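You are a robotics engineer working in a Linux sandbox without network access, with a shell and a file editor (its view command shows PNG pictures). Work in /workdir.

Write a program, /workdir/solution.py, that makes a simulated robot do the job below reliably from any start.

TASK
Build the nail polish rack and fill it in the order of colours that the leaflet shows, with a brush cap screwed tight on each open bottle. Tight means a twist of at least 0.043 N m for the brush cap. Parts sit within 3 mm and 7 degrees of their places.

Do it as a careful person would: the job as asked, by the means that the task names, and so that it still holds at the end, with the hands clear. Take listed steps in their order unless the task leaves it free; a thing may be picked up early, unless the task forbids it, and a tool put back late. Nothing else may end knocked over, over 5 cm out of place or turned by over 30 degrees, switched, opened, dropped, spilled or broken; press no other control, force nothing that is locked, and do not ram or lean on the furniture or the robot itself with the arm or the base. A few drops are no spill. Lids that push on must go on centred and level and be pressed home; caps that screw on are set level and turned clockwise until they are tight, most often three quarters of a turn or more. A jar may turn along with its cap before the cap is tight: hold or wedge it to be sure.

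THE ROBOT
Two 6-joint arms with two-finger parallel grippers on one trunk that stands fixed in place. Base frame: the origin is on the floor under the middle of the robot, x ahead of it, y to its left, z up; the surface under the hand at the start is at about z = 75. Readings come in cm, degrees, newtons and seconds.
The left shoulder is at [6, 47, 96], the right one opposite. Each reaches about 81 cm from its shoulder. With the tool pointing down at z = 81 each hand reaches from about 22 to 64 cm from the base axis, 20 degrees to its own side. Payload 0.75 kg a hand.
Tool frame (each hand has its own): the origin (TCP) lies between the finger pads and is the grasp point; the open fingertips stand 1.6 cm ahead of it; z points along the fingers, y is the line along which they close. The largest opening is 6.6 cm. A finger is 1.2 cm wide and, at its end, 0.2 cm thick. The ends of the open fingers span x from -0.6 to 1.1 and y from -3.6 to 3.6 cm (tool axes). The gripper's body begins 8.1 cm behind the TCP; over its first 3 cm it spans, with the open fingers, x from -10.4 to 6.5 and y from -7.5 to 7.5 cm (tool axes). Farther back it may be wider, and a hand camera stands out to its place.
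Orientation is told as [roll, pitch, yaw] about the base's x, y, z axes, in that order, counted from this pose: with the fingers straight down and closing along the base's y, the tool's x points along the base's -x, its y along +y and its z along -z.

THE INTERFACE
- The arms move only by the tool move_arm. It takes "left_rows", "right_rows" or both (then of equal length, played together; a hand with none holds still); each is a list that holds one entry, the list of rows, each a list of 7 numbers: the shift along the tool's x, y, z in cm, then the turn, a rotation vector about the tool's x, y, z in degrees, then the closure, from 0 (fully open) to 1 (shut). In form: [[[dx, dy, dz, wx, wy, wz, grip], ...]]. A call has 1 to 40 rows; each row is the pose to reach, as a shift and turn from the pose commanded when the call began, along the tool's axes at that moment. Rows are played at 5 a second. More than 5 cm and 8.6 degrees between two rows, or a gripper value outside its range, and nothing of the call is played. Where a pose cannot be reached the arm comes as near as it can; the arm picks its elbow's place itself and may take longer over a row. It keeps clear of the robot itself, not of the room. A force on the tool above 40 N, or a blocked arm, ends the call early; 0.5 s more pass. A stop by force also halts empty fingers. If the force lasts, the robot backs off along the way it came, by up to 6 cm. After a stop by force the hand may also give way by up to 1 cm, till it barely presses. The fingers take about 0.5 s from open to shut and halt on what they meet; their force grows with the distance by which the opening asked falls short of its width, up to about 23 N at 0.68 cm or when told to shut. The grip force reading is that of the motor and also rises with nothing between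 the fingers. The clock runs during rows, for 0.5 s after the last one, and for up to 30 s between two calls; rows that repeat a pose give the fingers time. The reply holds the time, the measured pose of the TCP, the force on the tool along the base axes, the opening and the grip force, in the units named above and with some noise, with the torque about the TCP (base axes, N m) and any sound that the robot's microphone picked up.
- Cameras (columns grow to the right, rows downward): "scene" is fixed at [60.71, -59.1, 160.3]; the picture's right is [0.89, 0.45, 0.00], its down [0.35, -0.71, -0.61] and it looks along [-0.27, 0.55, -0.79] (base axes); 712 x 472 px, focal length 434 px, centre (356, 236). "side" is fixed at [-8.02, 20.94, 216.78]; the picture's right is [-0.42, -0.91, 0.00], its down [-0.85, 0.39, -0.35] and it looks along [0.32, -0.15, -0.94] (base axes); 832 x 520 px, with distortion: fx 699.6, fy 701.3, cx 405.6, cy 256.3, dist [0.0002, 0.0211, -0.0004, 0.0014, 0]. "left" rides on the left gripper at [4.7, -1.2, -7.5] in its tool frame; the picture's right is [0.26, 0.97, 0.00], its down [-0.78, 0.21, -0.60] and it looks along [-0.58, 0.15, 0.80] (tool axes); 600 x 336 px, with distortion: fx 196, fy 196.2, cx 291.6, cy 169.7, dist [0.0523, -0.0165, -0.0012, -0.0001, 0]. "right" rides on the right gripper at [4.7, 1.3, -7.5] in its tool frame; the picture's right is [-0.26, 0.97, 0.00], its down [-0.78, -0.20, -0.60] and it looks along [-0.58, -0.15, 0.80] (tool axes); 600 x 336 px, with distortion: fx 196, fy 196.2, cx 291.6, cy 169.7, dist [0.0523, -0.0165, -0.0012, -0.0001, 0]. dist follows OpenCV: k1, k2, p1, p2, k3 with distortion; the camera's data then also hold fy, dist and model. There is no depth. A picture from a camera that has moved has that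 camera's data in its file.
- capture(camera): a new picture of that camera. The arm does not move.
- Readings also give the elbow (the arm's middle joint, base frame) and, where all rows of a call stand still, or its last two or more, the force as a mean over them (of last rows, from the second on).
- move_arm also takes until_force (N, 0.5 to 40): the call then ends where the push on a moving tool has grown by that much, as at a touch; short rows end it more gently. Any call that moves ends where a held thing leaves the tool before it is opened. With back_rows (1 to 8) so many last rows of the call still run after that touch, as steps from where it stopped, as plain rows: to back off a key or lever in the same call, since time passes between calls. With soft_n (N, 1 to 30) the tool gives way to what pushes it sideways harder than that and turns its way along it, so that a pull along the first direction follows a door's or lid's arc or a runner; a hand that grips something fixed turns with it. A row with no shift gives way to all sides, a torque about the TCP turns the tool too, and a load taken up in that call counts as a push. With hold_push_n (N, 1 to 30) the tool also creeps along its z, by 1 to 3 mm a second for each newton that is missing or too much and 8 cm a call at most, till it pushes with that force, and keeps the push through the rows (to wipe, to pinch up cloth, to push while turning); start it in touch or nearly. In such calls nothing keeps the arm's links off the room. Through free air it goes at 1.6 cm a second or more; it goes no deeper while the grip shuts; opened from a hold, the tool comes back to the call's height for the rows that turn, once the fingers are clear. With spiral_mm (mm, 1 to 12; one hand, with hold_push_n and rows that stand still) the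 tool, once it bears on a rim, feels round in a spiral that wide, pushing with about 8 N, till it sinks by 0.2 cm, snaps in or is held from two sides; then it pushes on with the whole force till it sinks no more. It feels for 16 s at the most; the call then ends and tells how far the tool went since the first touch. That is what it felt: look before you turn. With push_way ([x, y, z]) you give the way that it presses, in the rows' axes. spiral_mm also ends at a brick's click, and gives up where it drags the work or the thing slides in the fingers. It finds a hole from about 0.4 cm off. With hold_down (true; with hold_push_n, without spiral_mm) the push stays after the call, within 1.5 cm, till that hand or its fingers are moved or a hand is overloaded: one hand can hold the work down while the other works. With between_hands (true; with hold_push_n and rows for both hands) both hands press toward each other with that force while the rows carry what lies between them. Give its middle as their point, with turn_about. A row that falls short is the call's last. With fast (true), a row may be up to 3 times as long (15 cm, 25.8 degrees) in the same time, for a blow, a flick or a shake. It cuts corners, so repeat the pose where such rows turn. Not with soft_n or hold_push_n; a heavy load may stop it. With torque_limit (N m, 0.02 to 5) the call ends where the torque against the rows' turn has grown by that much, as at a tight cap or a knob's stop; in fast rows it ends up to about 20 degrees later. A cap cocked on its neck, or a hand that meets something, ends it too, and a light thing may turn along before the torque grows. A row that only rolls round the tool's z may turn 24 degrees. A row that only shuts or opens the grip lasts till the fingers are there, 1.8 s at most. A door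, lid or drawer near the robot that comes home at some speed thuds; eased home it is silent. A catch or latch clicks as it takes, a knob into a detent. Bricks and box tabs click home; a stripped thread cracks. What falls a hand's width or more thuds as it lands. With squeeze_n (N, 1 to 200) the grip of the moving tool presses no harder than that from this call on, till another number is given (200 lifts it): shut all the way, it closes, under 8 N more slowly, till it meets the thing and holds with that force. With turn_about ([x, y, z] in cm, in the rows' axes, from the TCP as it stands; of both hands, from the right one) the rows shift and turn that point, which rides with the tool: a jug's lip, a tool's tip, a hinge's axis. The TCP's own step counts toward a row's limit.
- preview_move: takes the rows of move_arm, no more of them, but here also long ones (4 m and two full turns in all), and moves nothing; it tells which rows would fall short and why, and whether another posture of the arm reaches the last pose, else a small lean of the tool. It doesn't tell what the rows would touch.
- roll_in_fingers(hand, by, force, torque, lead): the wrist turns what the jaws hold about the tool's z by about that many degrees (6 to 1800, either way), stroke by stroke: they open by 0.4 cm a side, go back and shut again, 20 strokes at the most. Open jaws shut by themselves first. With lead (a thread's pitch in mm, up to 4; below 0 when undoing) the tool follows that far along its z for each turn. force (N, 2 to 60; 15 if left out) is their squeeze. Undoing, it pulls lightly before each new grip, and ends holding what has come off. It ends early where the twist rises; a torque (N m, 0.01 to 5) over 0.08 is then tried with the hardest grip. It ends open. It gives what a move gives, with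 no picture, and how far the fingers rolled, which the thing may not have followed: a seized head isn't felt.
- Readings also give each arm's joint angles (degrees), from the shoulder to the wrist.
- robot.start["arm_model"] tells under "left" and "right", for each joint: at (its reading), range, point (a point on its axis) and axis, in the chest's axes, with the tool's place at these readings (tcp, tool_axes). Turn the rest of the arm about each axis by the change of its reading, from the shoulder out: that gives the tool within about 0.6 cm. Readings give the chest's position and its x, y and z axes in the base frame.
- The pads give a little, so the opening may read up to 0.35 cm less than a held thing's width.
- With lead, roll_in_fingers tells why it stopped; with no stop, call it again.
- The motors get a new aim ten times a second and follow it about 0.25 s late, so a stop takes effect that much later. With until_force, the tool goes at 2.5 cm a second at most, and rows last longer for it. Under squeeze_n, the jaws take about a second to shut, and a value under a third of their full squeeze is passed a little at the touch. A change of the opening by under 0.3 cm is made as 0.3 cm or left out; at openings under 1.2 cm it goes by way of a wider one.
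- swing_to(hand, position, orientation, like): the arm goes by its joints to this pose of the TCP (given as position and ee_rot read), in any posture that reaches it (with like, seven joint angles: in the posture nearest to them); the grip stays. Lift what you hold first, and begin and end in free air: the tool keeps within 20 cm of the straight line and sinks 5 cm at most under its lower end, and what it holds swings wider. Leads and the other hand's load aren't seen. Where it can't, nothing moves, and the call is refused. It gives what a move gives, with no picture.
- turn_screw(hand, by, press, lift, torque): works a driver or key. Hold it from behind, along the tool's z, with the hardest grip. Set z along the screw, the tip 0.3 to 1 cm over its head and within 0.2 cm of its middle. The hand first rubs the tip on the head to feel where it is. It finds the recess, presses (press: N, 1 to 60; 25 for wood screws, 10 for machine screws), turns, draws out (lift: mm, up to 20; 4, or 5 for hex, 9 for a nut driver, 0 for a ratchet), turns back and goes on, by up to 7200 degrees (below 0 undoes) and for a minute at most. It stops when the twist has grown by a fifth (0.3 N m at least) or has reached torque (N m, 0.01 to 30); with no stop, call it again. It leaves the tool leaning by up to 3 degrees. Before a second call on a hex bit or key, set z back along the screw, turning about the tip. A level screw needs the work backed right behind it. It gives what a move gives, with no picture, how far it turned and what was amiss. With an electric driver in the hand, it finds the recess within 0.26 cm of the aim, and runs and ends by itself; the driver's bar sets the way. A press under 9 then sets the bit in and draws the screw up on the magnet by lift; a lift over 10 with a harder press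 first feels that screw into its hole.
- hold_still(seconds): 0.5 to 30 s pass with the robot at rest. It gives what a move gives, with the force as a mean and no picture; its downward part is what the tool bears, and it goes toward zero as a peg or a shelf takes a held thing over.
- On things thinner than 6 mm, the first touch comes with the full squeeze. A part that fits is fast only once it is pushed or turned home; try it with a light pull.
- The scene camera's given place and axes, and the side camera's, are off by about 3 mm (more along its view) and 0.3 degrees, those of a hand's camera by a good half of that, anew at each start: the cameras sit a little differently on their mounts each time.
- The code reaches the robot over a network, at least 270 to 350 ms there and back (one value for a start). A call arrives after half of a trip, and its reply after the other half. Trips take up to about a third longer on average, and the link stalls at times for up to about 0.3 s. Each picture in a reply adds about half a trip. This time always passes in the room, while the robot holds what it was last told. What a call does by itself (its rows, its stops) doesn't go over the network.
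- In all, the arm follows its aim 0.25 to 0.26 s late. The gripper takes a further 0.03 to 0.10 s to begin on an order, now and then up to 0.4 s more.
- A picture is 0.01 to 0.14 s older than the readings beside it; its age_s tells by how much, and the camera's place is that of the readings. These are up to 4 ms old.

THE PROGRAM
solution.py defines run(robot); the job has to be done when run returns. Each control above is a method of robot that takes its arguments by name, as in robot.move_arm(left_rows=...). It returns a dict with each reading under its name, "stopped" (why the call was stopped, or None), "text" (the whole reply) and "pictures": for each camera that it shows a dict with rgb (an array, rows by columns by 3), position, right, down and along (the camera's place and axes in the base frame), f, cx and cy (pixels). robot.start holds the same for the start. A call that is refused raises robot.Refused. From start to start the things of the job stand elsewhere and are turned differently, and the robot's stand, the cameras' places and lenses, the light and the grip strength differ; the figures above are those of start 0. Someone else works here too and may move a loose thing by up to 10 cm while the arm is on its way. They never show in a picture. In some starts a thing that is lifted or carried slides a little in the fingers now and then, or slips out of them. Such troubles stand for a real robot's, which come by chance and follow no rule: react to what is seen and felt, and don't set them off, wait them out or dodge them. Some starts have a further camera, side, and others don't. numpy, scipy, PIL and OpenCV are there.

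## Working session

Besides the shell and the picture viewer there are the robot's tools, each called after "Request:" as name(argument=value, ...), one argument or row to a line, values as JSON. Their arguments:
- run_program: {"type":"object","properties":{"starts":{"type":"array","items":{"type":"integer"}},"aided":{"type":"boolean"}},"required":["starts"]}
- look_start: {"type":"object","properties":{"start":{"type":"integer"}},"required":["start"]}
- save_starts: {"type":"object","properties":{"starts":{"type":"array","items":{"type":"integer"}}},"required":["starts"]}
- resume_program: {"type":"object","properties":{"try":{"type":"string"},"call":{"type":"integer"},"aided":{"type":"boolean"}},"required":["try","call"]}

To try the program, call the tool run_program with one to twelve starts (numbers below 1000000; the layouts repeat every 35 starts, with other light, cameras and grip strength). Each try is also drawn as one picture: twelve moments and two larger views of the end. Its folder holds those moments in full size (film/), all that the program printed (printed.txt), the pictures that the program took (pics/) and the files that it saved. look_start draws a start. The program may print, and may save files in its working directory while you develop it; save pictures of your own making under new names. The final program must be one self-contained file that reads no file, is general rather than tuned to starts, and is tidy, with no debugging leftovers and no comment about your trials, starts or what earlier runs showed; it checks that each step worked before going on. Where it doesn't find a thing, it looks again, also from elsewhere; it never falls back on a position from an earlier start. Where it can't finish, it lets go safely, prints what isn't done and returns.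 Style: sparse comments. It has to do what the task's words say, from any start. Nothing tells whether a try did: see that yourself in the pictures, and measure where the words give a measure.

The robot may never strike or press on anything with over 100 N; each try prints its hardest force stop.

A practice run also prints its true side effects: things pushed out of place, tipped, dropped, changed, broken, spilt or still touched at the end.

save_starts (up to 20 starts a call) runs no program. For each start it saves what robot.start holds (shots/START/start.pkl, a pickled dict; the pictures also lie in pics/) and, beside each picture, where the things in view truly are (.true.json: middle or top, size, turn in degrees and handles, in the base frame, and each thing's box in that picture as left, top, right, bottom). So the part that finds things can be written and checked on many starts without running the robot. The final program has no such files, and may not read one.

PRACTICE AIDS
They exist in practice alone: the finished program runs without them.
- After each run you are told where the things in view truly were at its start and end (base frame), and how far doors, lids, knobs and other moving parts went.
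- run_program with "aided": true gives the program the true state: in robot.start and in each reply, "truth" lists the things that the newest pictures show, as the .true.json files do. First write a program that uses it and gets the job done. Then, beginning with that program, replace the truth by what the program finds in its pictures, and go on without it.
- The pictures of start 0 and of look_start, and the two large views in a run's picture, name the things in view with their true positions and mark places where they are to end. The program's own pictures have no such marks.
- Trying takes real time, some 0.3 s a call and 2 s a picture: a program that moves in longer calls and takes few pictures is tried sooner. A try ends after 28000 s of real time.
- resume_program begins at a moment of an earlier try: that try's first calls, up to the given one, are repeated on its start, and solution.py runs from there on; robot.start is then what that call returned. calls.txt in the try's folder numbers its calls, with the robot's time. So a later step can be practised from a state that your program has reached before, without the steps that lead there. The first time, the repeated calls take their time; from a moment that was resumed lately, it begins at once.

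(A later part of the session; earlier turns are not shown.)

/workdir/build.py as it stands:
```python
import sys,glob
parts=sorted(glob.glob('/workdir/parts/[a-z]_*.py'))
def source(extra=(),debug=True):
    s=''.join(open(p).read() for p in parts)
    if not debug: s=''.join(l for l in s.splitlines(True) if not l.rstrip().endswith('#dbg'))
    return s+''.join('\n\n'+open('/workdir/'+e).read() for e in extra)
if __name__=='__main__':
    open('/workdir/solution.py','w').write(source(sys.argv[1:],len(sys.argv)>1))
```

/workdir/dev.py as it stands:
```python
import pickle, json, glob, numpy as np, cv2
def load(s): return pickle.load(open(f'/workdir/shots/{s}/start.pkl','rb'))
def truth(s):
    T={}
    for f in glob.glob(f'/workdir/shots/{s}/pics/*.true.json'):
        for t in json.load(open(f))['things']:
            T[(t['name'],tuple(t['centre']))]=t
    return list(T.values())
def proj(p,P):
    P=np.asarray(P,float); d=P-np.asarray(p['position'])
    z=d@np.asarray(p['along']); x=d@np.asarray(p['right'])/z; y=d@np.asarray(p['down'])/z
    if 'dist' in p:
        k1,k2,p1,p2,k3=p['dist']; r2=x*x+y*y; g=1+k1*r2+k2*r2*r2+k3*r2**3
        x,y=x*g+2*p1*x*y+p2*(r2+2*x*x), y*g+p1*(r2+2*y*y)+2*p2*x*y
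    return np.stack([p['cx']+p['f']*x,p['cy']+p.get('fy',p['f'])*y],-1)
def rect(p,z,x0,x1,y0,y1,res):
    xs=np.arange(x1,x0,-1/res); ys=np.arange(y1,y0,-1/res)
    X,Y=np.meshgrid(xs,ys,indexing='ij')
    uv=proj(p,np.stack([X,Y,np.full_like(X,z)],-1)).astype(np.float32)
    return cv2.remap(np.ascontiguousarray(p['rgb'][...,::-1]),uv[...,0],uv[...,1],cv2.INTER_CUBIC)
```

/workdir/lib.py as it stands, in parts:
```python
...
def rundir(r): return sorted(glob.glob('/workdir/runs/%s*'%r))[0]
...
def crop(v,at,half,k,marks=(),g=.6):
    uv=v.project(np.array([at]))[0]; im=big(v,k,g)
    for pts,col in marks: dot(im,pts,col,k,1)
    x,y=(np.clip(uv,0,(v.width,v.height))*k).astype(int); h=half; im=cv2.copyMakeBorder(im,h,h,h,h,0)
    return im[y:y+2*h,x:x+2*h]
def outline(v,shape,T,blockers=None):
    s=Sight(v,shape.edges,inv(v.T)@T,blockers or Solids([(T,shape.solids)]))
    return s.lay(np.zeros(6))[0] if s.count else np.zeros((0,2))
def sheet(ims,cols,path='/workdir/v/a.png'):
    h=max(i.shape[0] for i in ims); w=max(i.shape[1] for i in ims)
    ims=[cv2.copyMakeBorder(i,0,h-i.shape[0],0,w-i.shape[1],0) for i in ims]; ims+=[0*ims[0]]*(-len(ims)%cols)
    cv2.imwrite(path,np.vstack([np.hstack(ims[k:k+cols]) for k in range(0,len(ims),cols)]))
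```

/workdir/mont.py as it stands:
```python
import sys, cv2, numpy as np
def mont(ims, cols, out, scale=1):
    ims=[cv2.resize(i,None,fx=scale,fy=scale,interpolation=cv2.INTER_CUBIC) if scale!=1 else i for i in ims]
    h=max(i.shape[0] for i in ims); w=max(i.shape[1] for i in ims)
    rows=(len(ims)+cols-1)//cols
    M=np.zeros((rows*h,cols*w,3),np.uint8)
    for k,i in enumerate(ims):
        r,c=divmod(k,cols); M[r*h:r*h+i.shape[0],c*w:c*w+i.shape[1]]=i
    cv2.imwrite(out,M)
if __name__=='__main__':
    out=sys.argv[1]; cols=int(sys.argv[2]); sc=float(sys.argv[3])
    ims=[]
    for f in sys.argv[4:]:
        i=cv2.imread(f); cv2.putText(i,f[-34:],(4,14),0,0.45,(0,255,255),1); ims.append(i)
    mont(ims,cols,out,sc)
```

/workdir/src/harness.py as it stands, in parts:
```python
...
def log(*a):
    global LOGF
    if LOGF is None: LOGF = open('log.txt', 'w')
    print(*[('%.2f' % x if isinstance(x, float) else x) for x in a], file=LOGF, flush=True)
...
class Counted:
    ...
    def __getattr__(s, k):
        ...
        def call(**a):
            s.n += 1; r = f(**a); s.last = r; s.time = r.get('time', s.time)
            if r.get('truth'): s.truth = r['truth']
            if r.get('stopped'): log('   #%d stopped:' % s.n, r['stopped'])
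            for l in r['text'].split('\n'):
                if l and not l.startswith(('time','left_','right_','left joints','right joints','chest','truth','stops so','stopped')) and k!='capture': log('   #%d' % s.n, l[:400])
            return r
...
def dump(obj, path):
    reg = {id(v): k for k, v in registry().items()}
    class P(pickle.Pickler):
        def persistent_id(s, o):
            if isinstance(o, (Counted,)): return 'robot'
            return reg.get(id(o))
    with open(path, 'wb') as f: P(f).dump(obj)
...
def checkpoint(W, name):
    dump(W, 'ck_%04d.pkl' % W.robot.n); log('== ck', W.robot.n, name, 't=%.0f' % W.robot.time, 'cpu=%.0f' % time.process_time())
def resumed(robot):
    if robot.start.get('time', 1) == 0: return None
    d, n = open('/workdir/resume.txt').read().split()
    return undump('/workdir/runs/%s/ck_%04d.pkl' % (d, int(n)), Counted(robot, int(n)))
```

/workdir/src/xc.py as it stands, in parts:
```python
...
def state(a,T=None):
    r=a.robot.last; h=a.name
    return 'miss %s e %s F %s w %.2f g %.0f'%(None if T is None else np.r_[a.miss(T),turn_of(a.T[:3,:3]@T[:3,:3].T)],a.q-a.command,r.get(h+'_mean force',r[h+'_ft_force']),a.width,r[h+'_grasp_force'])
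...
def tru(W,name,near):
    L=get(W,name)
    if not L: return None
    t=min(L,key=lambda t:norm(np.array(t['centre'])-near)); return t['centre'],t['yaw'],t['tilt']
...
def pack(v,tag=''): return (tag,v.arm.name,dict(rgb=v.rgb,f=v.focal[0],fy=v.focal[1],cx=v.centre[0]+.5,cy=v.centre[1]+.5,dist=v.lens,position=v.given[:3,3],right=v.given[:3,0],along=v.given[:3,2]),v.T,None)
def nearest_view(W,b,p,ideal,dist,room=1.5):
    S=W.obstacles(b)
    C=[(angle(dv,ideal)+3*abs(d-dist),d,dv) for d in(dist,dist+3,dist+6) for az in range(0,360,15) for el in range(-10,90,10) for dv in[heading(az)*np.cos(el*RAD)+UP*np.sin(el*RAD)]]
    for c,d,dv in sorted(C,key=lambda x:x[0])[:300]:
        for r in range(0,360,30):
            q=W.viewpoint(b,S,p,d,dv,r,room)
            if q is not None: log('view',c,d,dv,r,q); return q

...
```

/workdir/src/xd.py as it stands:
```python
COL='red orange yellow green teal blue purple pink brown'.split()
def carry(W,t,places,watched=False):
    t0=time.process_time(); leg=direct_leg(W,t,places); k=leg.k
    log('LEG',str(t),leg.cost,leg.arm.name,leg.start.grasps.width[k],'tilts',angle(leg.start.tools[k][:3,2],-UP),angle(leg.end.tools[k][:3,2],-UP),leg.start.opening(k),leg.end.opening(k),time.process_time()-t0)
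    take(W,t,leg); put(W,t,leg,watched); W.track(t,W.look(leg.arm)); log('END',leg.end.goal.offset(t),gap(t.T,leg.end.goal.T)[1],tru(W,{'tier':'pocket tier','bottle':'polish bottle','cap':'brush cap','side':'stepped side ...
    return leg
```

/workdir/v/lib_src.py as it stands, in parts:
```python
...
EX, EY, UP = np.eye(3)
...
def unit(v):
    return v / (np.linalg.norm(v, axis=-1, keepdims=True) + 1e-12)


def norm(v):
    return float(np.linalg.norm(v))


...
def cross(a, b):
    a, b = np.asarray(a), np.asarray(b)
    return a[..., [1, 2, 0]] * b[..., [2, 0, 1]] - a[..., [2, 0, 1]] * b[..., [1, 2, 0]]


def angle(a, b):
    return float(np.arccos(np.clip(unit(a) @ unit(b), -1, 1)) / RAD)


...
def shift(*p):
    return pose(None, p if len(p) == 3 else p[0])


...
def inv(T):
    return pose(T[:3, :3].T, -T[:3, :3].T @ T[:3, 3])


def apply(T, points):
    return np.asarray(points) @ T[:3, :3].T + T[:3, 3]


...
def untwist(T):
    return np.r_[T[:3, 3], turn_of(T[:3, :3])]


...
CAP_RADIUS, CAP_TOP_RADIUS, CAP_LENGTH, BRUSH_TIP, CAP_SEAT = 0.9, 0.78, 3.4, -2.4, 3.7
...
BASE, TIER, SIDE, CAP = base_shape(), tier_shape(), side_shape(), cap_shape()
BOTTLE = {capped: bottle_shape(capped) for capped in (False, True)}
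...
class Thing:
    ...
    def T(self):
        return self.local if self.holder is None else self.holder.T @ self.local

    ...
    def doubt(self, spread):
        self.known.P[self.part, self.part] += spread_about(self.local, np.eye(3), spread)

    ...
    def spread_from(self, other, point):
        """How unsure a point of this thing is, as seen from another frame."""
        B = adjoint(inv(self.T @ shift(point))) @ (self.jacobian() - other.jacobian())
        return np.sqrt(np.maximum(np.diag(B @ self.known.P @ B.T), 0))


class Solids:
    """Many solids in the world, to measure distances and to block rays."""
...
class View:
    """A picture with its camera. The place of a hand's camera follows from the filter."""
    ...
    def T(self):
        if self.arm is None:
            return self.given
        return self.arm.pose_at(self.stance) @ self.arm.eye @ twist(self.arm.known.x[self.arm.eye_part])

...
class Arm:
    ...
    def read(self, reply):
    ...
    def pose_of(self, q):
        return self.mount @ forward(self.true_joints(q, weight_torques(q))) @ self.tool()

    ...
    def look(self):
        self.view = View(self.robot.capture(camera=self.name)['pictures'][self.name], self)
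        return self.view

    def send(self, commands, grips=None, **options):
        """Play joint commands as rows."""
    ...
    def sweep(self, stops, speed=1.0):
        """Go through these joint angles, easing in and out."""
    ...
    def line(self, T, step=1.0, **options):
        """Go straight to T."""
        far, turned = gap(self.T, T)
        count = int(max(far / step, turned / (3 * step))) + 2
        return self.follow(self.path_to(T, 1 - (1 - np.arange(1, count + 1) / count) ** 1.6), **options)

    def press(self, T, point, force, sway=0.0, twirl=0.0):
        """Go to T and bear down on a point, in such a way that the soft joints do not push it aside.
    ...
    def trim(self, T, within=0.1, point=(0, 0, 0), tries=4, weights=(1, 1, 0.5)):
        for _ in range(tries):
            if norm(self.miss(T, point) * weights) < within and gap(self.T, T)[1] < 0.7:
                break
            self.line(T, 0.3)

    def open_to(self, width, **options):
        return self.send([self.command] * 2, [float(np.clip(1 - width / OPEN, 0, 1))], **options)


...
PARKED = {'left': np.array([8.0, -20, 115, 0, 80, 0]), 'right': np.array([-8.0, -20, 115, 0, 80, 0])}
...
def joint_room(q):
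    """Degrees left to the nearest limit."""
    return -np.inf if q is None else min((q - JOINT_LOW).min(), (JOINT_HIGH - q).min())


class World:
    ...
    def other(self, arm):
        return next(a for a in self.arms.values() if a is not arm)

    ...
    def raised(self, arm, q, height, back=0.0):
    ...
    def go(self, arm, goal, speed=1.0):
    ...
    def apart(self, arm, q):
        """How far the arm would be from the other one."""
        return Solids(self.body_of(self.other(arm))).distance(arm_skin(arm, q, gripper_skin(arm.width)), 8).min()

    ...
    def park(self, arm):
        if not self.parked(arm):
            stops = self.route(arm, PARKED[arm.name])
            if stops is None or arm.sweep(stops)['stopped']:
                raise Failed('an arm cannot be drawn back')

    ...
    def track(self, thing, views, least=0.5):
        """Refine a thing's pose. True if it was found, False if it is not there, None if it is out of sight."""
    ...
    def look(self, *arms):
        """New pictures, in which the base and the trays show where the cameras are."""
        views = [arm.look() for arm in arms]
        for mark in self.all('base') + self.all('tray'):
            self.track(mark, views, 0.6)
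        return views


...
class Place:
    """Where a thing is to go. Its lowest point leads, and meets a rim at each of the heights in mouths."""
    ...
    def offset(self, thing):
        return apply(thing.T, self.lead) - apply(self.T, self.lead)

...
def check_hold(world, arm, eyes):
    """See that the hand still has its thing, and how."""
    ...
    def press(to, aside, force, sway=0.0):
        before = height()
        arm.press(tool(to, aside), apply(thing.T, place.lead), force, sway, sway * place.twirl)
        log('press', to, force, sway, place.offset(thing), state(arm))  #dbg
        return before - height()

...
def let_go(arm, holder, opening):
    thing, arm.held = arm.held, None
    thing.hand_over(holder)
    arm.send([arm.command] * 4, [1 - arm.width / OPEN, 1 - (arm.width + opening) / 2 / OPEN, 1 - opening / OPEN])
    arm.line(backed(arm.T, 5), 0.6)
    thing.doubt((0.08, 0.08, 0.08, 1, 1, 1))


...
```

Request:
resume_program(
  try="022_start0",
  call=446,
  aided=true,
)

```text
start 0: the program crashed; ended at 896 s after 6 calls; force stops 0; side effects: rack cap is still touched; picture: runs/023_start0/film.png
truly, at the start (base frame, cm): polish rack base middle [45.8, 4.4, 75.7], turned -94.0 degrees; stepped side middle [36.7, 26.3, 80.1], turned -89.0 degrees; stepped side middle [51.9, 26.5, 80.1], turned -89.0 degrees; pocket tier middle [32.2, 46.2, 76.4], turned -100.0 degrees; pocket tier middle [43.6, 41.4, 76.4], turned -89.0 degrees; pocket tier middle [61.9, 42.1, 76.3], turned 9.0 degrees; polish bottle middle [64.7, -28.7, 76.3], turned -128.0 degrees; polish bottle middle [32.4, -16.6, 79.1], turned -138.0 degrees; polish bottle middle [29.7, -27.0, 79.1], turned -17.0 degrees; polish bottle middle [48.7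, -10.7, 79.1], turned 122.0 degrees; polish bottle middle [39.3, -14.2, 78.0], turned 162.0 degrees; polish bottle middle [34.9, -34.3, 79.1], turned 93.0 degrees; polish bottle middle [42.3, -38.0, 78.0], turned 32.0 degrees; polish bottle middle [51.6, -26.6, 78.0], turned -70.0 degrees; polish bottle middle [44.8, -23.2, 78.0], turned -4.0 degrees; brush cap middle [57.3, -4.9, 75.9], turned 126.0 degrees
truly, at the end (base frame, cm): polish rack base middle [34.4, 3.7, 75.7], turned -89.0 degrees; stepped side middle [35.4, 12.0, 79.9], turned -89.0 degrees; stepped side middle [35.9, -4.4, 79.9], turned -88.0 degrees; pocket tier middle [31.0, 3.7, 78.5], turned -88.0 degrees; pocket tier middle [35.7, 3.7, 81.1], turned -88.0 degrees; pocket tier middle [40.3, 3.9, 83.7], turned -88.0 degrees; polish bottle middle [64.7, -28.7, 76.3], turned -128.0 degrees; polish bottle middle [32.4, -16.6, 79.1], turned -138.0 degrees; polish bottle middle [29.7, -27.0, 79.1], turned -17.0 degrees; polish bottle middle [35.6, 8.5, 84.2], turned 92.0 degrees; polish bottle middle [35.6, 3.7, 83.1], turned 2.0 degrees; polish bottle middle [35.8, -1.1, 84.2], turned -89.0 degrees; polish bottle middle [40.2, 8.6, 85.7], turned 1.0 degrees; polish bottle middle [40.2, 3.9, 85.7], turned 92.0 degrees; polish bottle middle [40.4, -1.0, 85.7], turned 2.0 degrees; brush cap middle [40.5, 3.7, 91.6], turned -54.0 degrees
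Traceback (most recent call last):
  File "solution.py", line 1718, in run
    obs('hover'); lead=lambda:apply(cap.local,(0,0,BRUSH_TIP))
    ~~~^^^^^^^^^
  File "solution.py", line 1717, in obs
    log(tag,place.offset(cap),'tilt',angle(cap.T[:3,2],UP),cap.spread_from(bot,(0,0,BRUSH_TIP)),state(a),tru(W,'brush cap',cap.at)); pickle.dump(P,open('P.pkl','wb'))
                                                                                                ~~~~~^^^
  File "solution.py", line 1656, in state
    return 'miss %s e %s F %s w %.2f g %.0f'%(None if T is None else np.r_[a.miss(T),turn_of(a.T[:3,:3]@T[:3,:3].T)],a.q-a.command,r.get(h+'_mean force',r[h+'_ft_force']),a.width,r[h+'_grasp_force'])
                                                                                                                                                         ~^^^^^^^^^^^^^^^
KeyError: 'right_ft_force'
```

```bash
cd /workdir && ./lg 023 . 220 | grep -v -E "tray|base b" | tail -60; cat > v/c4.py <<'E'
from lib import *
P=pickle.load(open(rundir(sys.argv[1])+'/P.pkl','rb')); ims=[]
for tag,h,p,Tv,(Tc,Tb) in P:
    v=View(p); v.given=Tv; S=Solids([(Tc,CAP.solids),(Tb,BOTTLE[False].solids)])
    im=crop(v,apply(Tb,(0,0,5.5)),150,3,[(outline(v,CAP,Tc,S),(0,255,0)),(outline(v,BOTTLE[False],Tb,S),(255,255,0))]); cv2.putText(im,tag,(3,15),0,.5,(0,0,255),1); ims.append(im)
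n=len(ims)//2; idx=[int(x) for x in sys.argv[2:]] or range(n)
sheet([ims[2*i] for i in idx]+[ims[2*i+1] for i in idx],len(idx))
E
python3 v/c4.py 023 1 2 3 6 8
```

```text
 cap b0.5 n40 s0.81 x1 
 pink bottle b3.0 n91 s0.84 x6 
 cap b0.5 n97 s0.63 x6 Traceback (most recent call last):
  File "/workdir/v/c4.py", line 2, in <module>
    P=pickle.load(open(rundir(sys.argv[1])+'/P.pkl','rb')); ims=[]
                  ~~~~^^^^^^^^^^^^^^^^^^^^^^^^^^^^^^^^^^^
FileNotFoundError: [Errno 2] No such file or directory: '/workdir/runs/023_start0/P.pkl'
```

```bash
cd /workdir && sed -i "s/s.n += 1; r = f(\*\*a); s.last = r;/s.n += 1; r = f(**a); s.last = r if 'left_ft_force' in r else s.last;/" src/harness.py && python3 build.py src/harness.py src/xc.py src/xd.py src/x5.py
```

```text
(no output)
```

Request:
resume_program(
  try="022_start0",
  call=446,
  aided=true,
)

```text
start 0: the program ran to its end; ended at 946 s after 37 calls; force stops 0; side effects: none; picture: runs/024_start0/film.png
truly, at the start (base frame, cm): polish rack base middle [45.8, 4.4, 75.7], turned -94.0 degrees; stepped side middle [36.7, 26.3, 80.1], turned -89.0 degrees; stepped side middle [51.9, 26.5, 80.1], turned -89.0 degrees; pocket tier middle [32.2, 46.2, 76.4], turned -100.0 degrees; pocket tier middle [43.6, 41.4, 76.4], turned -89.0 degrees; pocket tier middle [61.9, 42.1, 76.3], turned 9.0 degrees; polish bottle middle [64.7, -28.7, 76.3], turned -128.0 degrees; polish bottle middle [32.4, -16.6, 79.1], turned -138.0 degrees; polish bottle middle [29.7, -27.0, 79.1], turned -17.0 degrees; polish bottle middle [48.7, -10.7, 79.1], turned 122.0 degrees; polish bottle middle [39.3, -14.2, 78.0], turned 162.0 degrees; polish bottle middle [34.9, -34.3, 79.1], turned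 93.0 degrees; polish bottle middle [42.3, -38.0, 78.0], turned 32.0 degrees; polish bottle middle [51.6, -26.6, 78.0], turned -70.0 degrees; polish bottle middle [44.8, -23.2, 78.0], turned -4.0 degrees; brush cap middle [57.3, -4.9, 75.9], turned 126.0 degrees
truly, at the end (base frame, cm): polish rack base middle [34.4, 3.7, 75.7], turned -89.0 degrees; stepped side middle [35.4, 11.9, 79.9], turned -89.0 degrees; stepped side middle [35.8, -4.4, 79.9], turned -89.0 degrees; pocket tier middle [31.0, 3.6, 78.5], turned -89.0 degrees; pocket tier middle [35.6, 3.7, 81.1], turned -89.0 degrees; pocket tier middle [40.3, 3.8, 83.7], turned -89.0 degrees; polish bottle middle [64.7, -28.7, 76.3], turned -128.0 degrees; polish bottle middle [32.4, -16.6, 79.1], turned -138.0 degrees; polish bottle middle [29.7, -27.0, 79.1], turned -17.0 degrees; polish bottle middle [35.5, 8.6, 84.2], turned 92.0 degrees; polish bottle middle [35.6, 3.8, 83.1], turned 1.0 degrees; polish bottle middle [35.8, -1.1, 84.2], turned -89.0 degrees; polish bottle middle [40.2, 8.6, 85.7], turned 1.0 degrees; polish bottle middle [40.3, 3.9, 85.7], turned 92.0 degrees; polish bottle middle [40.4, -1.0, 85.7], turned 1.0 degrees; brush cap middle [38.8, 6.2, 86.2], turned 114.0 degrees
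```

```bash
cd /workdir && ./lg 024 . 220 | grep -v -E "tray|base b" | tail -60; python3 v/c4.py 024 1 2 3 6 8
```

```text
 cap b0.5 n40 s0.78 x1 
 pink bottle b3.0 n100 s0.86 x4 
 cap b0.7 n89 s0.66 x14 
hover [.29 -.15 4.21] tilt 1.97 [.04 .02 .02 .37 .7 1.58] F [-2.1, -2.4, 3.1] w 1.67 g 23 ([40.5, 3.7, 91.5], -54.0, 2)
 pink bottle b0.5 n99 s0.78 x1 
 cap b0.5 n87 s0.67 x4 
near [.25 .06 3.82] tilt 1.16 [.04 .02 .02 .28 .6 1.51] F [-3.1, -2.9, -1.0] w 1.67 g 23 ([40.4, 4.0, 91.1], -55.0, 2)
== ck 457 near t=901 cpu=1
 pink bottle b0.4 n99 s0.57 x16 
 cap b0.5 n86 s0.67 x2 
brush in [.3 .32 3.63] tilt 2.27 [.03 .01 .02 .24 .55 1.48] F [-4.7, -5.3, 9.7] w 1.67 g 23 ([40.5, 4.2, 90.9], -55.0, 3)
 pink bottle b0.5 n101 s0.26 x0 NO
 cap b0.5 n87 s0.55 x4 
mouth [.52 .63 3.33] tilt 3.21 [.04 .02 .03 .25 .54 1.48] F [5.2, 1.8, 25.5] w 1.70 g 23 ([40.7, 4.4, 90.9], -57.0, 4)
== ck 467 mouth t=920 cpu=2
 pink bottle b0.5 n101 s0.30 x1 NO
 cap b0.5 n85 s0.59 x4 
press .8 [.61 .65 3.34] tilt 3.70 [.04 .02 .02 .24 .51 1.49] F [-2.4, -2.8, 30.3] w 1.67 g 23 ([40.7, 4.4, 90.9], -57.0, 4)
 pink bottle b0.6 n103 s0.40 x2 NO
 cap b0.5 n85 s0.44 x1 NO
press .5 [.74 .57 2.9 ] tilt 3.64 [.06 .02 .04 .26 .78 1.49] F [-4.8, -3.4, 30.6] w 1.67 g 23 ([40.8, 4.3, 90.9], -59.0, 4)
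 pink bottle b0.6 n103 s0.41 x4 NO
 cap b0.6 n85 s0.44 x2 NO
press .2 [.76 .59 2.87] tilt 3.66 [.07 .03 .05 .28 .99 1.5 ] F [2.9, .4, 30.8] w 1.67 g 23 ([40.8, 4.4, 90.9], -59.0, 4)
 pink bottle b0.6 n45 s0.78 x6 
 cap b1.0 n46 s0.43 x1 NO
press .0 [.66 -.1 .27] tilt .96 [.08 .02 .06 .3 1.15 1.49] F [7.2, 4.5, 23.7] w 1.50 g 22 ([40.8, 3.8, 89.8], -60.0, 7)
== ck 479 pressed t=938 cpu=2
 pink bottle b0.6 n72 s0.75 x3 
 cap b1.9 n88 s0.19 x4 NO
free [.66 -.11 .28] tilt .95 [.13 .09 .1 1.05 1.63 1.79] F [-.7, -.6, -5.8] w 2.89 g 0 ([38.8, 6.2, 86.2], 114.0, 127)
== ck 483 free t=944 cpu=2
```

View /workdir/v/a.png

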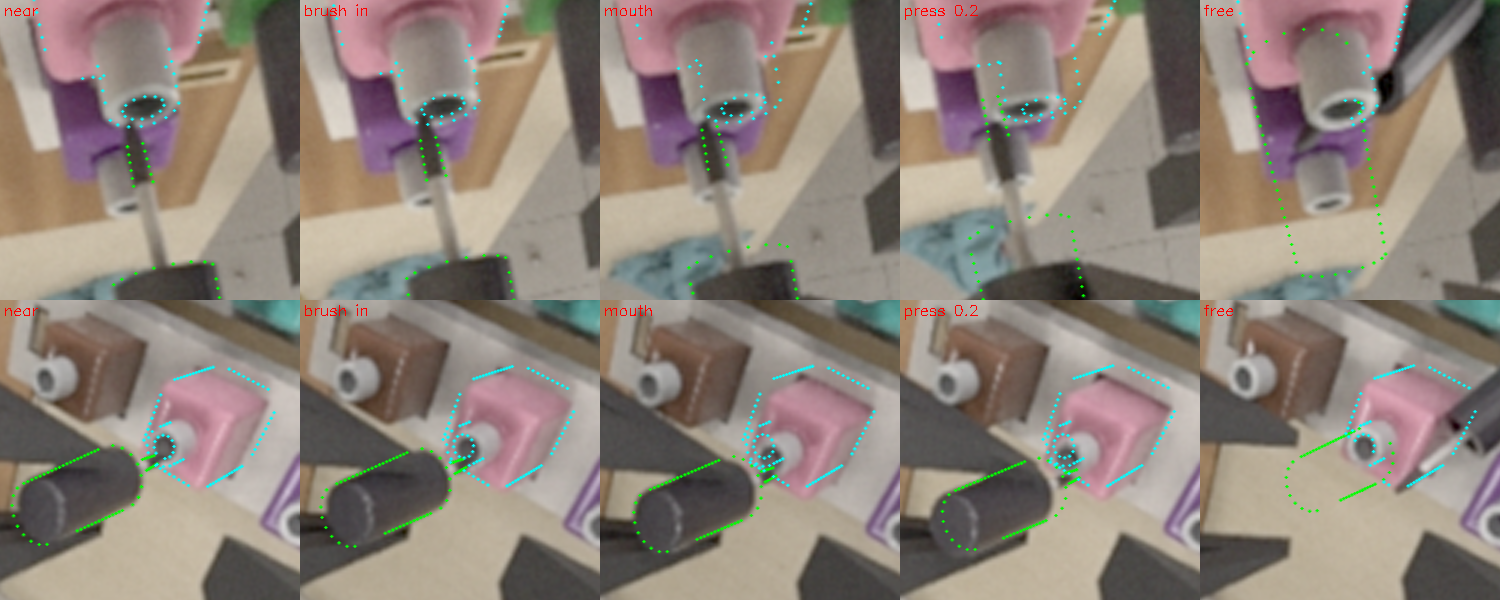

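```bash
cd /workdir && cat > src/x5.py <<'E'
def run(robot):
    W=resumed(robot); base=W.base; by=lambda c:[t for t in W.things if t.colour==c][0]; cap=W.cap
    h,k,L,op=W.leg; a=W.arms[h]; b=W.other(a); bot=by('pink'); place=Place(bot,L,(0,0,BRUSH_TIP))
    tool=lambda z:shift(0,0,z)@place.T@inv(cap.local)
    W.go(a,tool(5.5)); check_hold(W,a,[a])
    a.line(tool(4.3),.5); bot.doubt((.1,.1,.05,1,1,1)); p=apply(bot.T,(0,0,5.2))
    d=unit((a.view.T[:3,3]-p)*(1,1,0)); s=cross(UP,d); s*=np.sign(s[0])
    W.go(b,nearest_view(W,b,p,s+.5*UP,13,2.5)); P=[]
    def obs(tag):
        cap.doubt((0.03, 0.005, 0.03, 0.1, 0.6, 0.1)); V=W.look(a,b); W.track(bot,V); W.track(cap,V); P.extend((tag,v.arm.name,pack(v)[2],v.T,(cap.T,bot.T)) for v in V)
        log(tag,place.offset(cap),'tilt',angle(cap.T[:3,2],UP),cap.spread_from(bot,(0,0,BRUSH_TIP)),state(a),tru(W,'brush cap',cap.at)); pickle.dump(P,open('P.pkl','wb'))
    obs('hover'); lead=lambda:apply(cap.local,(0,0,BRUSH_TIP))
    for i in range(6):
        a.line(tool(3.9),.3); log('  moved',place.offset(cap),a.q,a.sense); obs('near')
        if norm(place.offset(cap)[:2])<.09: break
    checkpoint(W,'near')
    a.line(tool(3),.3,free=False); obs('brush in')
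    if place.offset(cap)[2]>3.25: return
    a.line(tool(1.4),.3); a.trim(tool(1.4),.08,apply(cap.local,(0,0,0)),weights=(1,1,.3)); obs('mouth'); checkpoint(W,'mouth')
    for z,f in((.8,0),(.5,1),(.2,1),(0,1)):
        a.press(tool(z),cap.at,f); obs('press %.1f'%z)
        if place.offset(cap)[2]>z+.3: break
    checkpoint(W,'pressed')
    let_go(a,bot,op[1]); obs('free'); checkpoint(W,'free')
E
python3 build.py src/harness.py src/xc.py src/xd.py src/x5.py
```

```text
(no output)
```

Request:
resume_program(
  try="022_start0",
  call=446,
  aided=true,
)

```text
start 0: the program ran to its end; ended at 932 s after 37 calls; force stops 0; side effects: none; picture: runs/025_start0/film.png
truly, at the start (base frame, cm): polish rack base middle [45.8, 4.4, 75.7], turned -94.0 degrees; stepped side middle [36.7, 26.3, 80.1], turned -89.0 degrees; stepped side middle [51.9, 26.5, 80.1], turned -89.0 degrees; pocket tier middle [32.2, 46.2, 76.4], turned -100.0 degrees; pocket tier middle [43.6, 41.4, 76.4], turned -89.0 degrees; pocket tier middle [61.9, 42.1, 76.3], turned 9.0 degrees; polish bottle middle [64.7, -28.7, 76.3], turned -128.0 degrees; polish bottle middle [32.4, -16.6, 79.1], turned -138.0 degrees; polish bottle middle [29.7, -27.0, 79.1], turned -17.0 degrees; polish bottle middle [48.7, -10.7, 79.1], turned 122.0 degrees; polish bottle middle [39.3, -14.2, 78.0], turned 162.0 degrees; polish bottle middle [34.9, -34.3, 79.1], turned 93.0 degrees; polish bottle middle [42.3, -38.0, 78.0], turned 32.0 degrees; polish bottle middle [51.6, -26.6, 78.0], turned -70.0 degrees; polish bottle middle [44.8, -23.2, 78.0], turned -4.0 degrees; brush cap middle [57.3, -4.9, 75.9], turned 126.0 degrees
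truly, at the end (base frame, cm): polish rack base middle [34.4, 3.7, 75.7], turned -89.0 degrees; stepped side middle [35.4, 12.0, 79.9], turned -88.0 degrees; stepped side middle [35.9, -4.4, 79.9], turned -88.0 degrees; pocket tier middle [31.0, 3.7, 78.5], turned -88.0 degrees; pocket tier middle [35.7, 3.7, 81.1], turned -88.0 degrees; pocket tier middle [40.3, 3.9, 83.7], turned -88.0 degrees; polish bottle middle [64.7, -28.7, 76.3], turned -128.0 degrees; polish bottle middle [32.4, -16.6, 79.1], turned -138.0 degrees; polish bottle middle [29.7, -27.0, 79.1], turned -17.0 degrees; polish bottle middle [35.6, 8.5, 84.2], turned 92.0 degrees; polish bottle middle [35.6, 3.8, 83.1], turned 1.0 degrees; polish bottle middle [35.9, -1.1, 84.2], turned -89.0 degrees; polish bottle middle [40.2, 8.7, 85.7], turned 1.0 degrees; polish bottle middle [40.3, 4.0, 85.7], turned 91.0 degrees; polish bottle middle [40.4, -0.9, 85.7], turned 2.0 degrees; brush cap middle [40.5, 4.2, 88.4], turned -57.0 degrees
```

```bash
cd /workdir && ./lg 025 . 220 | grep -v -E "tray|base b" | tail -60; python3 v/c4.py 025 1 2 3 -2 -1
```

```text
 cap b0.5 n40 s0.78 x1 
view 36.44 19 [.75 .43 .5 ] 120 [-31.48 53.97 33.03 -37.89 99.91 145.18]
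 pink bottle b3.0 n104 s0.91 x5 
 cap b0.8 n94 s0.60 x22 
hover [.29 -.17 4.13] tilt 2.34 [.03 .02 .02 .38 .49 1.51] F [-2.3, -2.5, 2.8] w 1.67 g 23 ([40.5, 3.7, 91.4], -54.0, 2)
 moved [.05 .04 3.9 ] [41.22 40.19 73.33 66.96 56.4 -101.5 ] [1. -1. 1. -1. -1. 1.]
 pink bottle b0.5 n101 s0.82 x0 
 cap b0.5 n93 s0.67 x3 
near [.23 .09 3.86] tilt 1.82 [.03 .02 .02 .32 .39 1.48] F [13.5, 10.5, -3.7] w 1.67 g 23 ([40.4, 4.0, 91.2], -56.0, 2)
 moved [.05 .02 3.83] [41.33 40.06 73.43 66.52 56.02 -100.89] [1. -1. 1. -1. -1. 1.]
 pink bottle b0.4 n102 s0.77 x2 
 cap b0.5 n92 s0.64 x1 
near [.26 .08 3.85] tilt 1.55 [.02 .02 .02 .29 .36 1.47] F [10.9, 7.0, -3.8] w 1.67 g 23 ([40.4, 4.0, 91.2], -57.0, 2)
 moved [.03 -.05 3.83] [41.41 39.88 73.53 66.01 55.85 -100.42] [1. -1. 1. -1. . 1.]
 pink bottle b0.4 n102 s0.84 x2 
 cap b0.5 n92 s0.65 x1 
near [.12 .04 3.78] tilt .96 [.02 .01 .02 .26 .33 1.46] F [7.2, 5.5, -3.9] w 1.67 g 22 ([40.3, 3.9, 91.1], -57.0, 1)
 moved [-.05 -.09 3.96] [41.29 39.86 73.46 66.22 56.36 -100.41] [-1. -1. 1. 1. 1. .]
 pink bottle b0.4 n104 s0.86 x4 
 cap b0.5 n92 s0.65 x1 
near [.15 -.06 3.94] tilt 1.36 [.02 .01 .02 .24 .33 1.45] F [2.8, 3.6, -3.0] w 1.67 g 23 ([40.3, 3.9, 91.3], -57.0, 1)
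 moved [-.03 -.04 4.06] [41.41 39.78 73.28 65.77 56.21 -100.29] [1. . . -1. . .]
 pink bottle b0.4 n103 s0.85 x0 
 cap b0.5 n92 s0.62 x1 
near [.12 .02 4.04] tilt 1.27 [.02 .01 .02 .23 .33 1.44] F [-7.8, -8.2, -1.8] w 1.67 g 23 ([40.3, 3.9, 91.4], -56.0, 2)
 moved [-.12 .06 4.11] [41.55 39.77 73.2 65.74 56.18 -100.29] [1. . 1. . . .]
 pink bottle b0.4 n103 s0.81 x0 
 cap b0.5 n93 s0.64 x0 
near [.03 .09 4.07] tilt 1.10 [.02 .01 .02 .21 .33 1.44] F [3.2, .4, -.2] w 1.67 g 23 ([40.2, 4.0, 91.4], -56.0, 2)
== ck 470 near t=914 cpu=2
 pink bottle b0.4 n105 s0.75 x4 
 cap b0.5 n86 s0.52 x3 
brush in [.24 .05 2.88] tilt .93 [.03 .01 .02 .21 .44 1.44] F [1.7, 2.0, 4.0] w 1.67 g 23 ([40.4, 4.0, 90.2], -56.0, 2)
 pink bottle b0.4 n78 s0.77 x1 
 cap b0.5 n69 s0.62 x1 
mouth [.22 .07 1.21] tilt 1.21 [.04 .02 .02 .22 .53 1.44] F [1.3, .9, 3.7] w 1.67 g 23 ([40.4, 4.0, 88.5], -57.0, 2)
== ck 476 mouth t=920 cpu=2
 pink bottle b0.4 n73 s0.73 x2 
 cap b0.5 n69 s0.69 x2 
press .8 [.18 .24 1.15] tilt 2.32 [.04 .02 .02 .23 .57 1.44] F [-1.9, -3.2, 6.9] w 1.67 g 23 ([40.4, 4.1, 88.5], -57.0, 2)
== ck 479 pressed t=923 cpu=2
 pink bottle b0.2 n36 s0.76 x0 
 cap b1.9 n104 s0.53 x11 
free [.22 .23 .99] tilt .70 [.05 .05 .03 .62 .66 1.76] F [-.1, .1, -6.5] w 2.99 g 0 ([40.5, 4.2, 88.4], -57.0, 13)
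== ck 483 free t=931 cpu=2
```

```bash
cd /workdir && cat > src/x5.py <<'E'
def run(robot):
    W=resumed(robot); base=W.base; by=lambda c:[t for t in W.things if t.colour==c][0]; cap=W.cap
    h,k,L,op=W.leg; a=W.arms[h]; b=W.other(a); bot=by('pink'); place=Place(bot,L,(0,0,BRUSH_TIP))
    tool=lambda z:shift(0,0,z)@place.T@inv(cap.local)
    for z in(4.5,4.0,4.0,4.0):
        a.line(tool(z),.3); R=a.reading; log('moved',place.offset(cap),a.q,a.q-a.command,W.robot.time)
        for i in range(2):
            a.look(); log('   pic ',place.offset(cap),untwist(inv(R)@a.reading),a.q)
            a.read(W.robot.hold_still(seconds=.5)); log('   hold',place.offset(cap),untwist(inv(R)@a.reading),a.q,W.robot.time)
E
echo "025_start0 470" > resume.txt; python3 build.py src/harness.py src/xc.py src/xd.py src/x5.py; python3 v/c4.py 025 6 7 8 9 10
```

```text
(no output)
```

Request:
resume_program(
  try="025_start0",
  call=470,
  aided=true,
)

```text
start 0: the program ran to its end; ended at 937 s after 20 calls; force stops 0; side effects: rack cap is still touched; picture: runs/026_start0/film.png
truly, at the start (base frame, cm): polish rack base middle [45.8, 4.4, 75.7], turned -94.0 degrees; stepped side middle [36.7, 26.3, 80.1], turned -89.0 degrees; stepped side middle [51.9, 26.5, 80.1], turned -89.0 degrees; pocket tier middle [32.2, 46.2, 76.4], turned -100.0 degrees; pocket tier middle [43.6, 41.4, 76.4], turned -89.0 degrees; pocket tier middle [61.9, 42.1, 76.3], turned 9.0 degrees; polish bottle middle [64.7, -28.7, 76.3], turned -128.0 degrees; polish bottle middle [32.4, -16.6, 79.1], turned -138.0 degrees; polish bottle middle [29.7, -27.0, 79.1], turned -17.0 degrees; polish bottle middle [48.7, -10.7, 79.1], turned 122.0 degrees; polish bottle middle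 [39.3, -14.2, 78.0], turned 162.0 degrees; polish bottle middle [34.9, -34.3, 79.1], turned 93.0 degrees; polish bottle middle [42.3, -38.0, 78.0], turned 32.0 degrees; polish bottle middle [51.6, -26.6, 78.0], turned -70.0 degrees; polish bottle middle [44.8, -23.2, 78.0], turned -4.0 degrees; brush cap middle [57.3, -4.9, 75.9], turned 126.0 degrees
truly, at the end (base frame, cm): polish rack base middle [34.4, 3.7, 75.7], turned -89.0 degrees; stepped side middle [35.4, 12.0, 79.9], turned -89.0 degrees; stepped side middle [35.9, -4.4, 79.9], turned -88.0 degrees; pocket tier middle [31.0, 3.7, 78.5], turned -88.0 degrees; pocket tier middle [35.7, 3.7, 81.1], turned -88.0 degrees; pocket tier middle [40.3, 3.9, 83.7], turned -88.0 degrees; polish bottle middle [64.7, -28.7, 76.3], turned -128.0 degrees; polish bottle middle [32.4, -16.6, 79.1], turned -138.0 degrees; polish bottle middle [29.7, -27.0, 79.1], turned -17.0 degrees; polish bottle middle [35.6, 8.5, 84.2], turned 92.0 degrees; polish bottle middle [35.6, 3.7, 83.1], turned 2.0 degrees; polish bottle middle [35.8, -1.1, 84.2], turned -89.0 degrees; polish bottle middle [40.2, 8.6, 85.7], turned 1.0 degrees; polish bottle middle [40.2, 3.9, 85.7], turned 92.0 degrees; polish bottle middle [40.4, -1.0, 85.7], turned 2.0 degrees; brush cap middle [40.4, 3.9, 91.4], turned -56.0 degrees
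```

```bash
cd /workdir && ./lg 026 . 220 | grep -v -E "tray|base b" | tail -60
```

```text
moved [.02 .1 4.64] [41.5 39.36 73. 65.67 56.19 -99.91] [.21 2.67 .53 -1.07 -.45 -.39] 916.50
 pic [.19 .16 4.59] [.04 -.17 .03 .05 .04 -.05] [41.44 39.67 72.5 65.51 56.26 -99.75]
 hold [.03 .1 4.71] [-.05 -.01 -.05 .02 -. -.05] [41.48 39.29 72.98 65.63 56.23 -99.88] 918.40
 pic [.23 .14 4.68] [-.02 -.21 -.04 .08 -.01 -.07] [41.39 39.62 72.44 65.5 56.33 -99.72]
 hold [.07 .09 4.78] [-.1 -.04 -.11 .03 -.11 -.1 ] [41.43 39.26 72.96 65.71 56.3 -99.96] 920.30
moved [.01 .01 3.8 ] [41.34 40.16 73.18 66.15 56.29 -100.74] [.12 .4 -.01 -1.1 -.08 -.13] 922.40
 pic [.16 .06 3.74] [.05 -.15 .04 .08 -.01 -.05] [41.28 40.44 72.79 66.1 56.31 -100.71]
 hold [. -.04 3.74] [.08 .02 -.01 -.02 . .05] [41.3 40.15 73.32 66.21 56.29 -100.84] 924.30
 pic [.16 .02 3.66] [.14 -.14 .05 .07 .03 .04] [41.25 40.47 72.88 66.12 56.29 -100.74]
 hold [-.01 -.03 3.68] [.12 .03 .03 -.05 .01 .16] [41.31 40.22 73.31 66.24 56.28 -100.79] 926.20
moved [.08 .07 4.06] [41.36 40. 72.95 65.95 56.25 -100.26] [-.15 2.82 .55 -1.01 -.11 -.08] 927.90
 pic [.26 .13 4.02] [.03 -.18 .03 .09 .04 -.08] [41.31 40.29 72.45 65.79 56.27 -100.13]
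 hold [.11 .08 4.14] [-.07 -.02 -.04 .03 -.01 -.11] [41.36 39.96 72.87 65.89 56.27 -100.24] 929.80
 pic [.28 .16 4.12] [-.06 -.19 -. .14 . -.19] [41.33 40.22 72.4 65.77 56.27 -100.13]
 hold [.11 .15 4.27] [-.21 -.03 -.06 .06 -.11 -.2 ] [41.39 39.89 72.78 65.93 56.29 -100.24] 931.80
moved [.04 . 4.11] [41.37 39.82 73.04 65.65 56.31 -100.15] [-.02 1.44 -.14 -1.39 -.06 .09] 933.50
 pic [.2 .08 4.04] [.04 -.16 .07 .1 .05 -.06] [41.36 40.13 72.56 65.51 56.28 -100.01]
 hold [.03 -.01 4.1 ] [.02 .02 -.01 . . . ] [41.36 39.79 73.12 65.68 56.3 -100.2 ] 935.40
 pic [.2 .07 4.04] [.05 -.16 .06 .07 .06 -.05] [41.35 40.13 72.56 65.49 56.32 -99.99]
 hold [.02 -.02 4.09] [.03 .03 -.01 -.1 -. . ] [41.35 39.83 73.06 65.65 56.42 -100.18] 937.30
```

View /workdir/v/a.png

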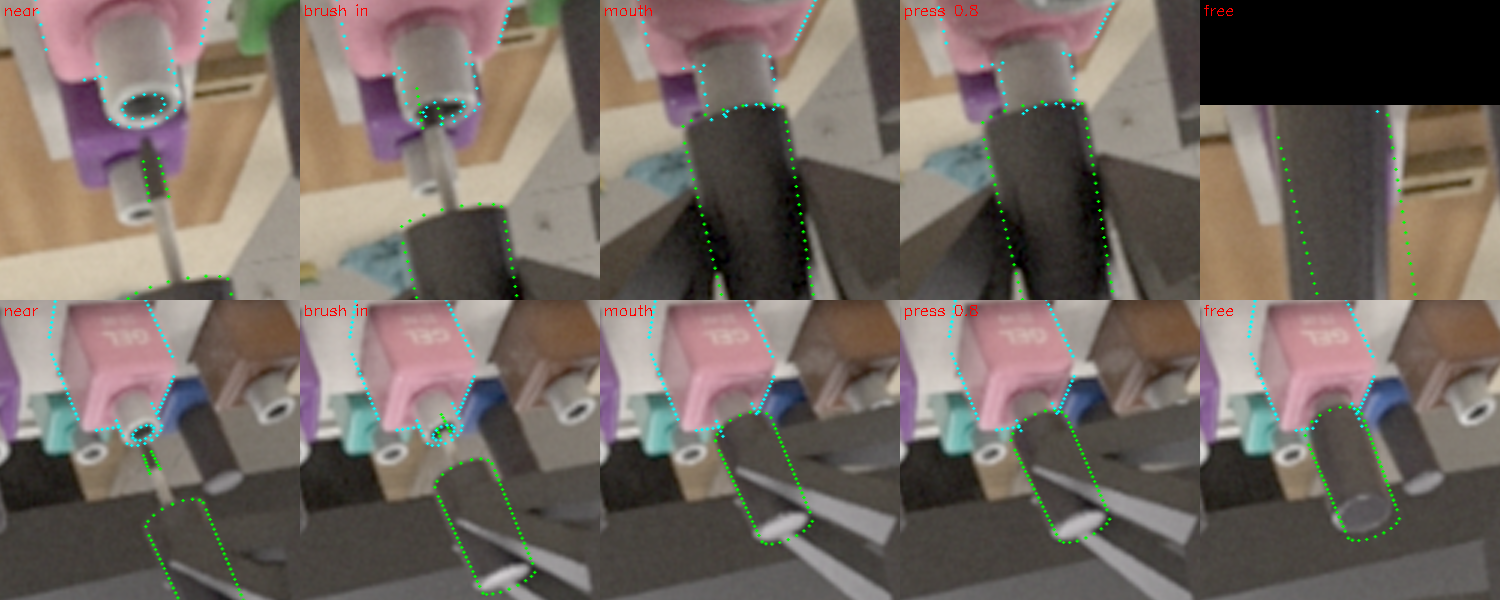

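```bash
cd /workdir && head -c 700 runs/026_start0/calls.txt; cat > src/x5.py <<'E'
def run(robot):
    W=resumed(robot); base=W.base; by=lambda c:[t for t in W.things if t.colour==c][0]; cap=W.cap
    h,k,L,op=W.leg; a=W.arms[h]; b=W.other(a)
    def cmp(a,tag):
        a.read(W.robot.hold_still(seconds=.5)); R=a.reading; a.look(); log(tag,a.name,'w',a.width,'g',W.robot.last[a.name+'_grasp_force'],untwist(inv(R)@a.reading))
    cmp(a,'held'); cmp(b,'open')
    for w in(5,3,1,0,3,6.6):
        b.open_to(w); b.open_to(w); cmp(b,'empty')
    for s in(15,8,4,200):
        a.send([a.command]*3,[1],squeeze_n=s); cmp(a,'squeeze %d'%s)
    W.park(b); cmp(b,'parked'); W.park(a); cmp(a,'parked')
    for r in(90,-90):
        a.sweep([PARKED[a.name]+(0,0,0,0,-70,r)]); cmp(a,'roll')
        b.sweep([PARKED[b.name]+(0,0,0,0,-70,r)]); cmp(b,'roll')
E
python3 build.py src/harness.py src/xc.py src/xd.py src/x5.py
```

```text
1 4.4 s move_arm
2 7.8 s move_arm
3 11.5 s move_arm
4 11.9 s capture
5 15.5 s move_arm
6 15.8 s capture
7 19.5 s move_arm
8 19.9 s capture
9 22.9 s move_arm
10 23.3 s capture
11 32.0 s move_arm
12 32.4 s capture
13 37.1 s move_arm
14 37.5 s capture
15 40.5 s move_arm
16 40.9 s capture
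17 45.0 s move_arm
18 45.4 s capture
19 49.7 s move_arm
20 50.1 s capture
21 56.0 s move_arm
22 60.3 s move_arm
23 60.6 s capture
24 64.4 s move_arm
25 64.7 s capture
26 68.2 s move_arm
27 68.6 s capture
28 71.2 s move_arm
29 71.6 s capture
30 80.3 s move_arm
31 80.7 s capture
32 83.8 s move_arm
33 84.1 s capture
34 87.6 s move_arm
35 88.0 s capture
36 90.9 s move_arm
37 91.2 s capture
38 95.1 s move_arm
39 95.
```

Request:
resume_program(
  try="025_start0",
  call=470,
  aided=true,
)

```text
start 0: the program ran to its end; ended at 1007 s after 58 calls; force stops 0; side effects: rack cap is still touched; picture: runs/027_start0/film.png
truly, at the start (base frame, cm): polish rack base middle [45.8, 4.4, 75.7], turned -94.0 degrees; stepped side middle [36.7, 26.3, 80.1], turned -89.0 degrees; stepped side middle [51.9, 26.5, 80.1], turned -89.0 degrees; pocket tier middle [32.2, 46.2, 76.4], turned -100.0 degrees; pocket tier middle [43.6, 41.4, 76.4], turned -89.0 degrees; pocket tier middle [61.9, 42.1, 76.3], turned 9.0 degrees; polish bottle middle [64.7, -28.7, 76.3], turned -128.0 degrees; polish bottle middle [32.4, -16.6, 79.1], turned -138.0 degrees; polish bottle middle [29.7, -27.0, 79.1], turned -17.0 degrees; polish bottle middle [48.7, -10.7, 79.1], turned 122.0 degrees; polish bottle middle [39.3, -14.2, 78.0], turned 162.0 degrees; polish bottle middle [34.9, -34.3, 79.1], turned 93.0 degrees; polish bottle middle [42.3, -38.0, 78.0], turned 32.0 degrees; polish bottle middle [51.6, -26.6, 78.0], turned -70.0 degrees; polish bottle middle [44.8, -23.2, 78.0], turned -4.0 degrees; brush cap middle [57.3, -4.9, 75.9], turned 126.0 degrees
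truly, at the end (base frame, cm): polish rack base middle [34.4, 3.7, 75.7], turned -89.0 degrees; stepped side middle [35.4, 12.0, 79.9], turned -89.0 degrees; stepped side middle [35.9, -4.4, 79.9], turned -88.0 degrees; pocket tier middle [31.0, 3.7, 78.5], turned -88.0 degrees; pocket tier middle [35.7, 3.7, 81.1], turned -88.0 degrees; pocket tier middle [40.3, 3.9, 83.7], turned -88.0 degrees; polish bottle middle [64.7, -28.7, 76.3], turned -128.0 degrees; polish bottle middle [32.4, -16.6, 79.1], turned -138.0 degrees; polish bottle middle [29.7, -27.0, 79.1], turned -17.0 degrees; polish bottle middle [35.6, 8.5, 84.2], turned 92.0 degrees; polish bottle middle [35.6, 3.7, 83.1], turned 2.0 degrees; polish bottle middle [35.8, -1.1, 84.2], turned -89.0 degrees; polish bottle middle [40.2, 8.6, 85.7], turned 1.0 degrees; polish bottle middle [40.2, 3.9, 85.7], turned 92.0 degrees; polish bottle middle [40.4, -1.0, 85.7], turned 2.0 degrees; brush cap middle [51.3, -54.8, 118.9], turned -153.0 degrees
```

```bash
cd /workdir && ./lg 027 . 220 | grep -v -E "tray|base b" | tail -60
```

```text
held right w 1.67 g 22.30 [.03 -.18 .04 .13 .06 -.04]
open left w 5.41 g .10 [.05 . .02 .1 .09 . ]
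empty left w 5.00 g .00 [.04 -.02 . .11 .07 .1 ]
empty left w 2.99 g .10 [.04 .01 -.01 .08 .03 .01]
empty left w .99 g .00 [. -. .02 .1 .05 .01]
empty left w .00 g 17.90 [.05 -.01 -.04 .06 .14 .04]
empty left w 2.99 g .00 [.05 -.02 -.03 .08 .14 .05]
empty left w 6.60 g .00 [.05 -.01 -.02 .11 .05 .03]
squeeze 15 right w 1.70 g 13.80 [.05 -.16 .02 .14 .04 -.04]
squeeze 8 right w 1.73 g 7.50 [.03 -.14 .03 .14 .03 -.03]
squeeze 4 right w 1.73 g 5.00 [.02 -.14 .03 .03 .07 -.07]
squeeze 200 right w 1.67 g 23.30 [.06 -.17 .04 .1 .03 -.06]
parked left w 6.60 g .00 [-.02 -. .02 -. -.04 .03]
parked right w 1.67 g 22.50 [.02 -. -.03 -.03 .07 .06]
roll right w 1.67 g 23.30 [.18 -.03 .06 -.07 -.01 .04]
roll left w 6.60 g .10 [.03 . . -.07 .02 .02]
roll right w 1.67 g 22.70 [-.01 -.11 .06 .07 .07 .03]
roll left w 6.60 g .00 [.02 -.01 .03 .07 .1 .03]
```

```bash
cd /workdir && cat > src/x5.py <<'E'
def run(robot):
    W=World(Counted(robot)); D=[]; rs=np.random.default_rng(0)
    for a in W.arms.values(): a.sweep([W.raised(a,a.q,6),PARKED[a.name]])
    for a in W.arms.values():
        s=1 if a.name=='right' else -1
        D.append((a.name,'eye',a.eye))
        for i in range(24):
            while 1:
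                q=np.array([s*rs.uniform(-10,60),rs.uniform(-30,45),rs.uniform(50,130),rs.uniform(-70,70),rs.uniform(30,110),rs.uniform(-150,150)])
                if i%4: q=a.q+rs.normal(size=6)*(4,4,4,25,20,60)*(i%4==3 and 1 or .3)
                p=a.pose_of(q)[:3,3]
                if joint_room(q)>0 and p[2]>100 and 22<p[0]<48 and W.apart(a,q)>6: break
            a.sweep([q]); a.read(W.robot.hold_still(seconds=.5)); R=a.reading; j=a.joints.copy(); v=a.look(); D.append((a.name,R,j,v.given))
        a.sweep([PARKED[a.name]])
    pickle.dump(D,open('D.pkl','wb'))
E
python3 build.py src/harness.py src/xc.py src/xd.py src/x5.py
```

```text
(no output)
```

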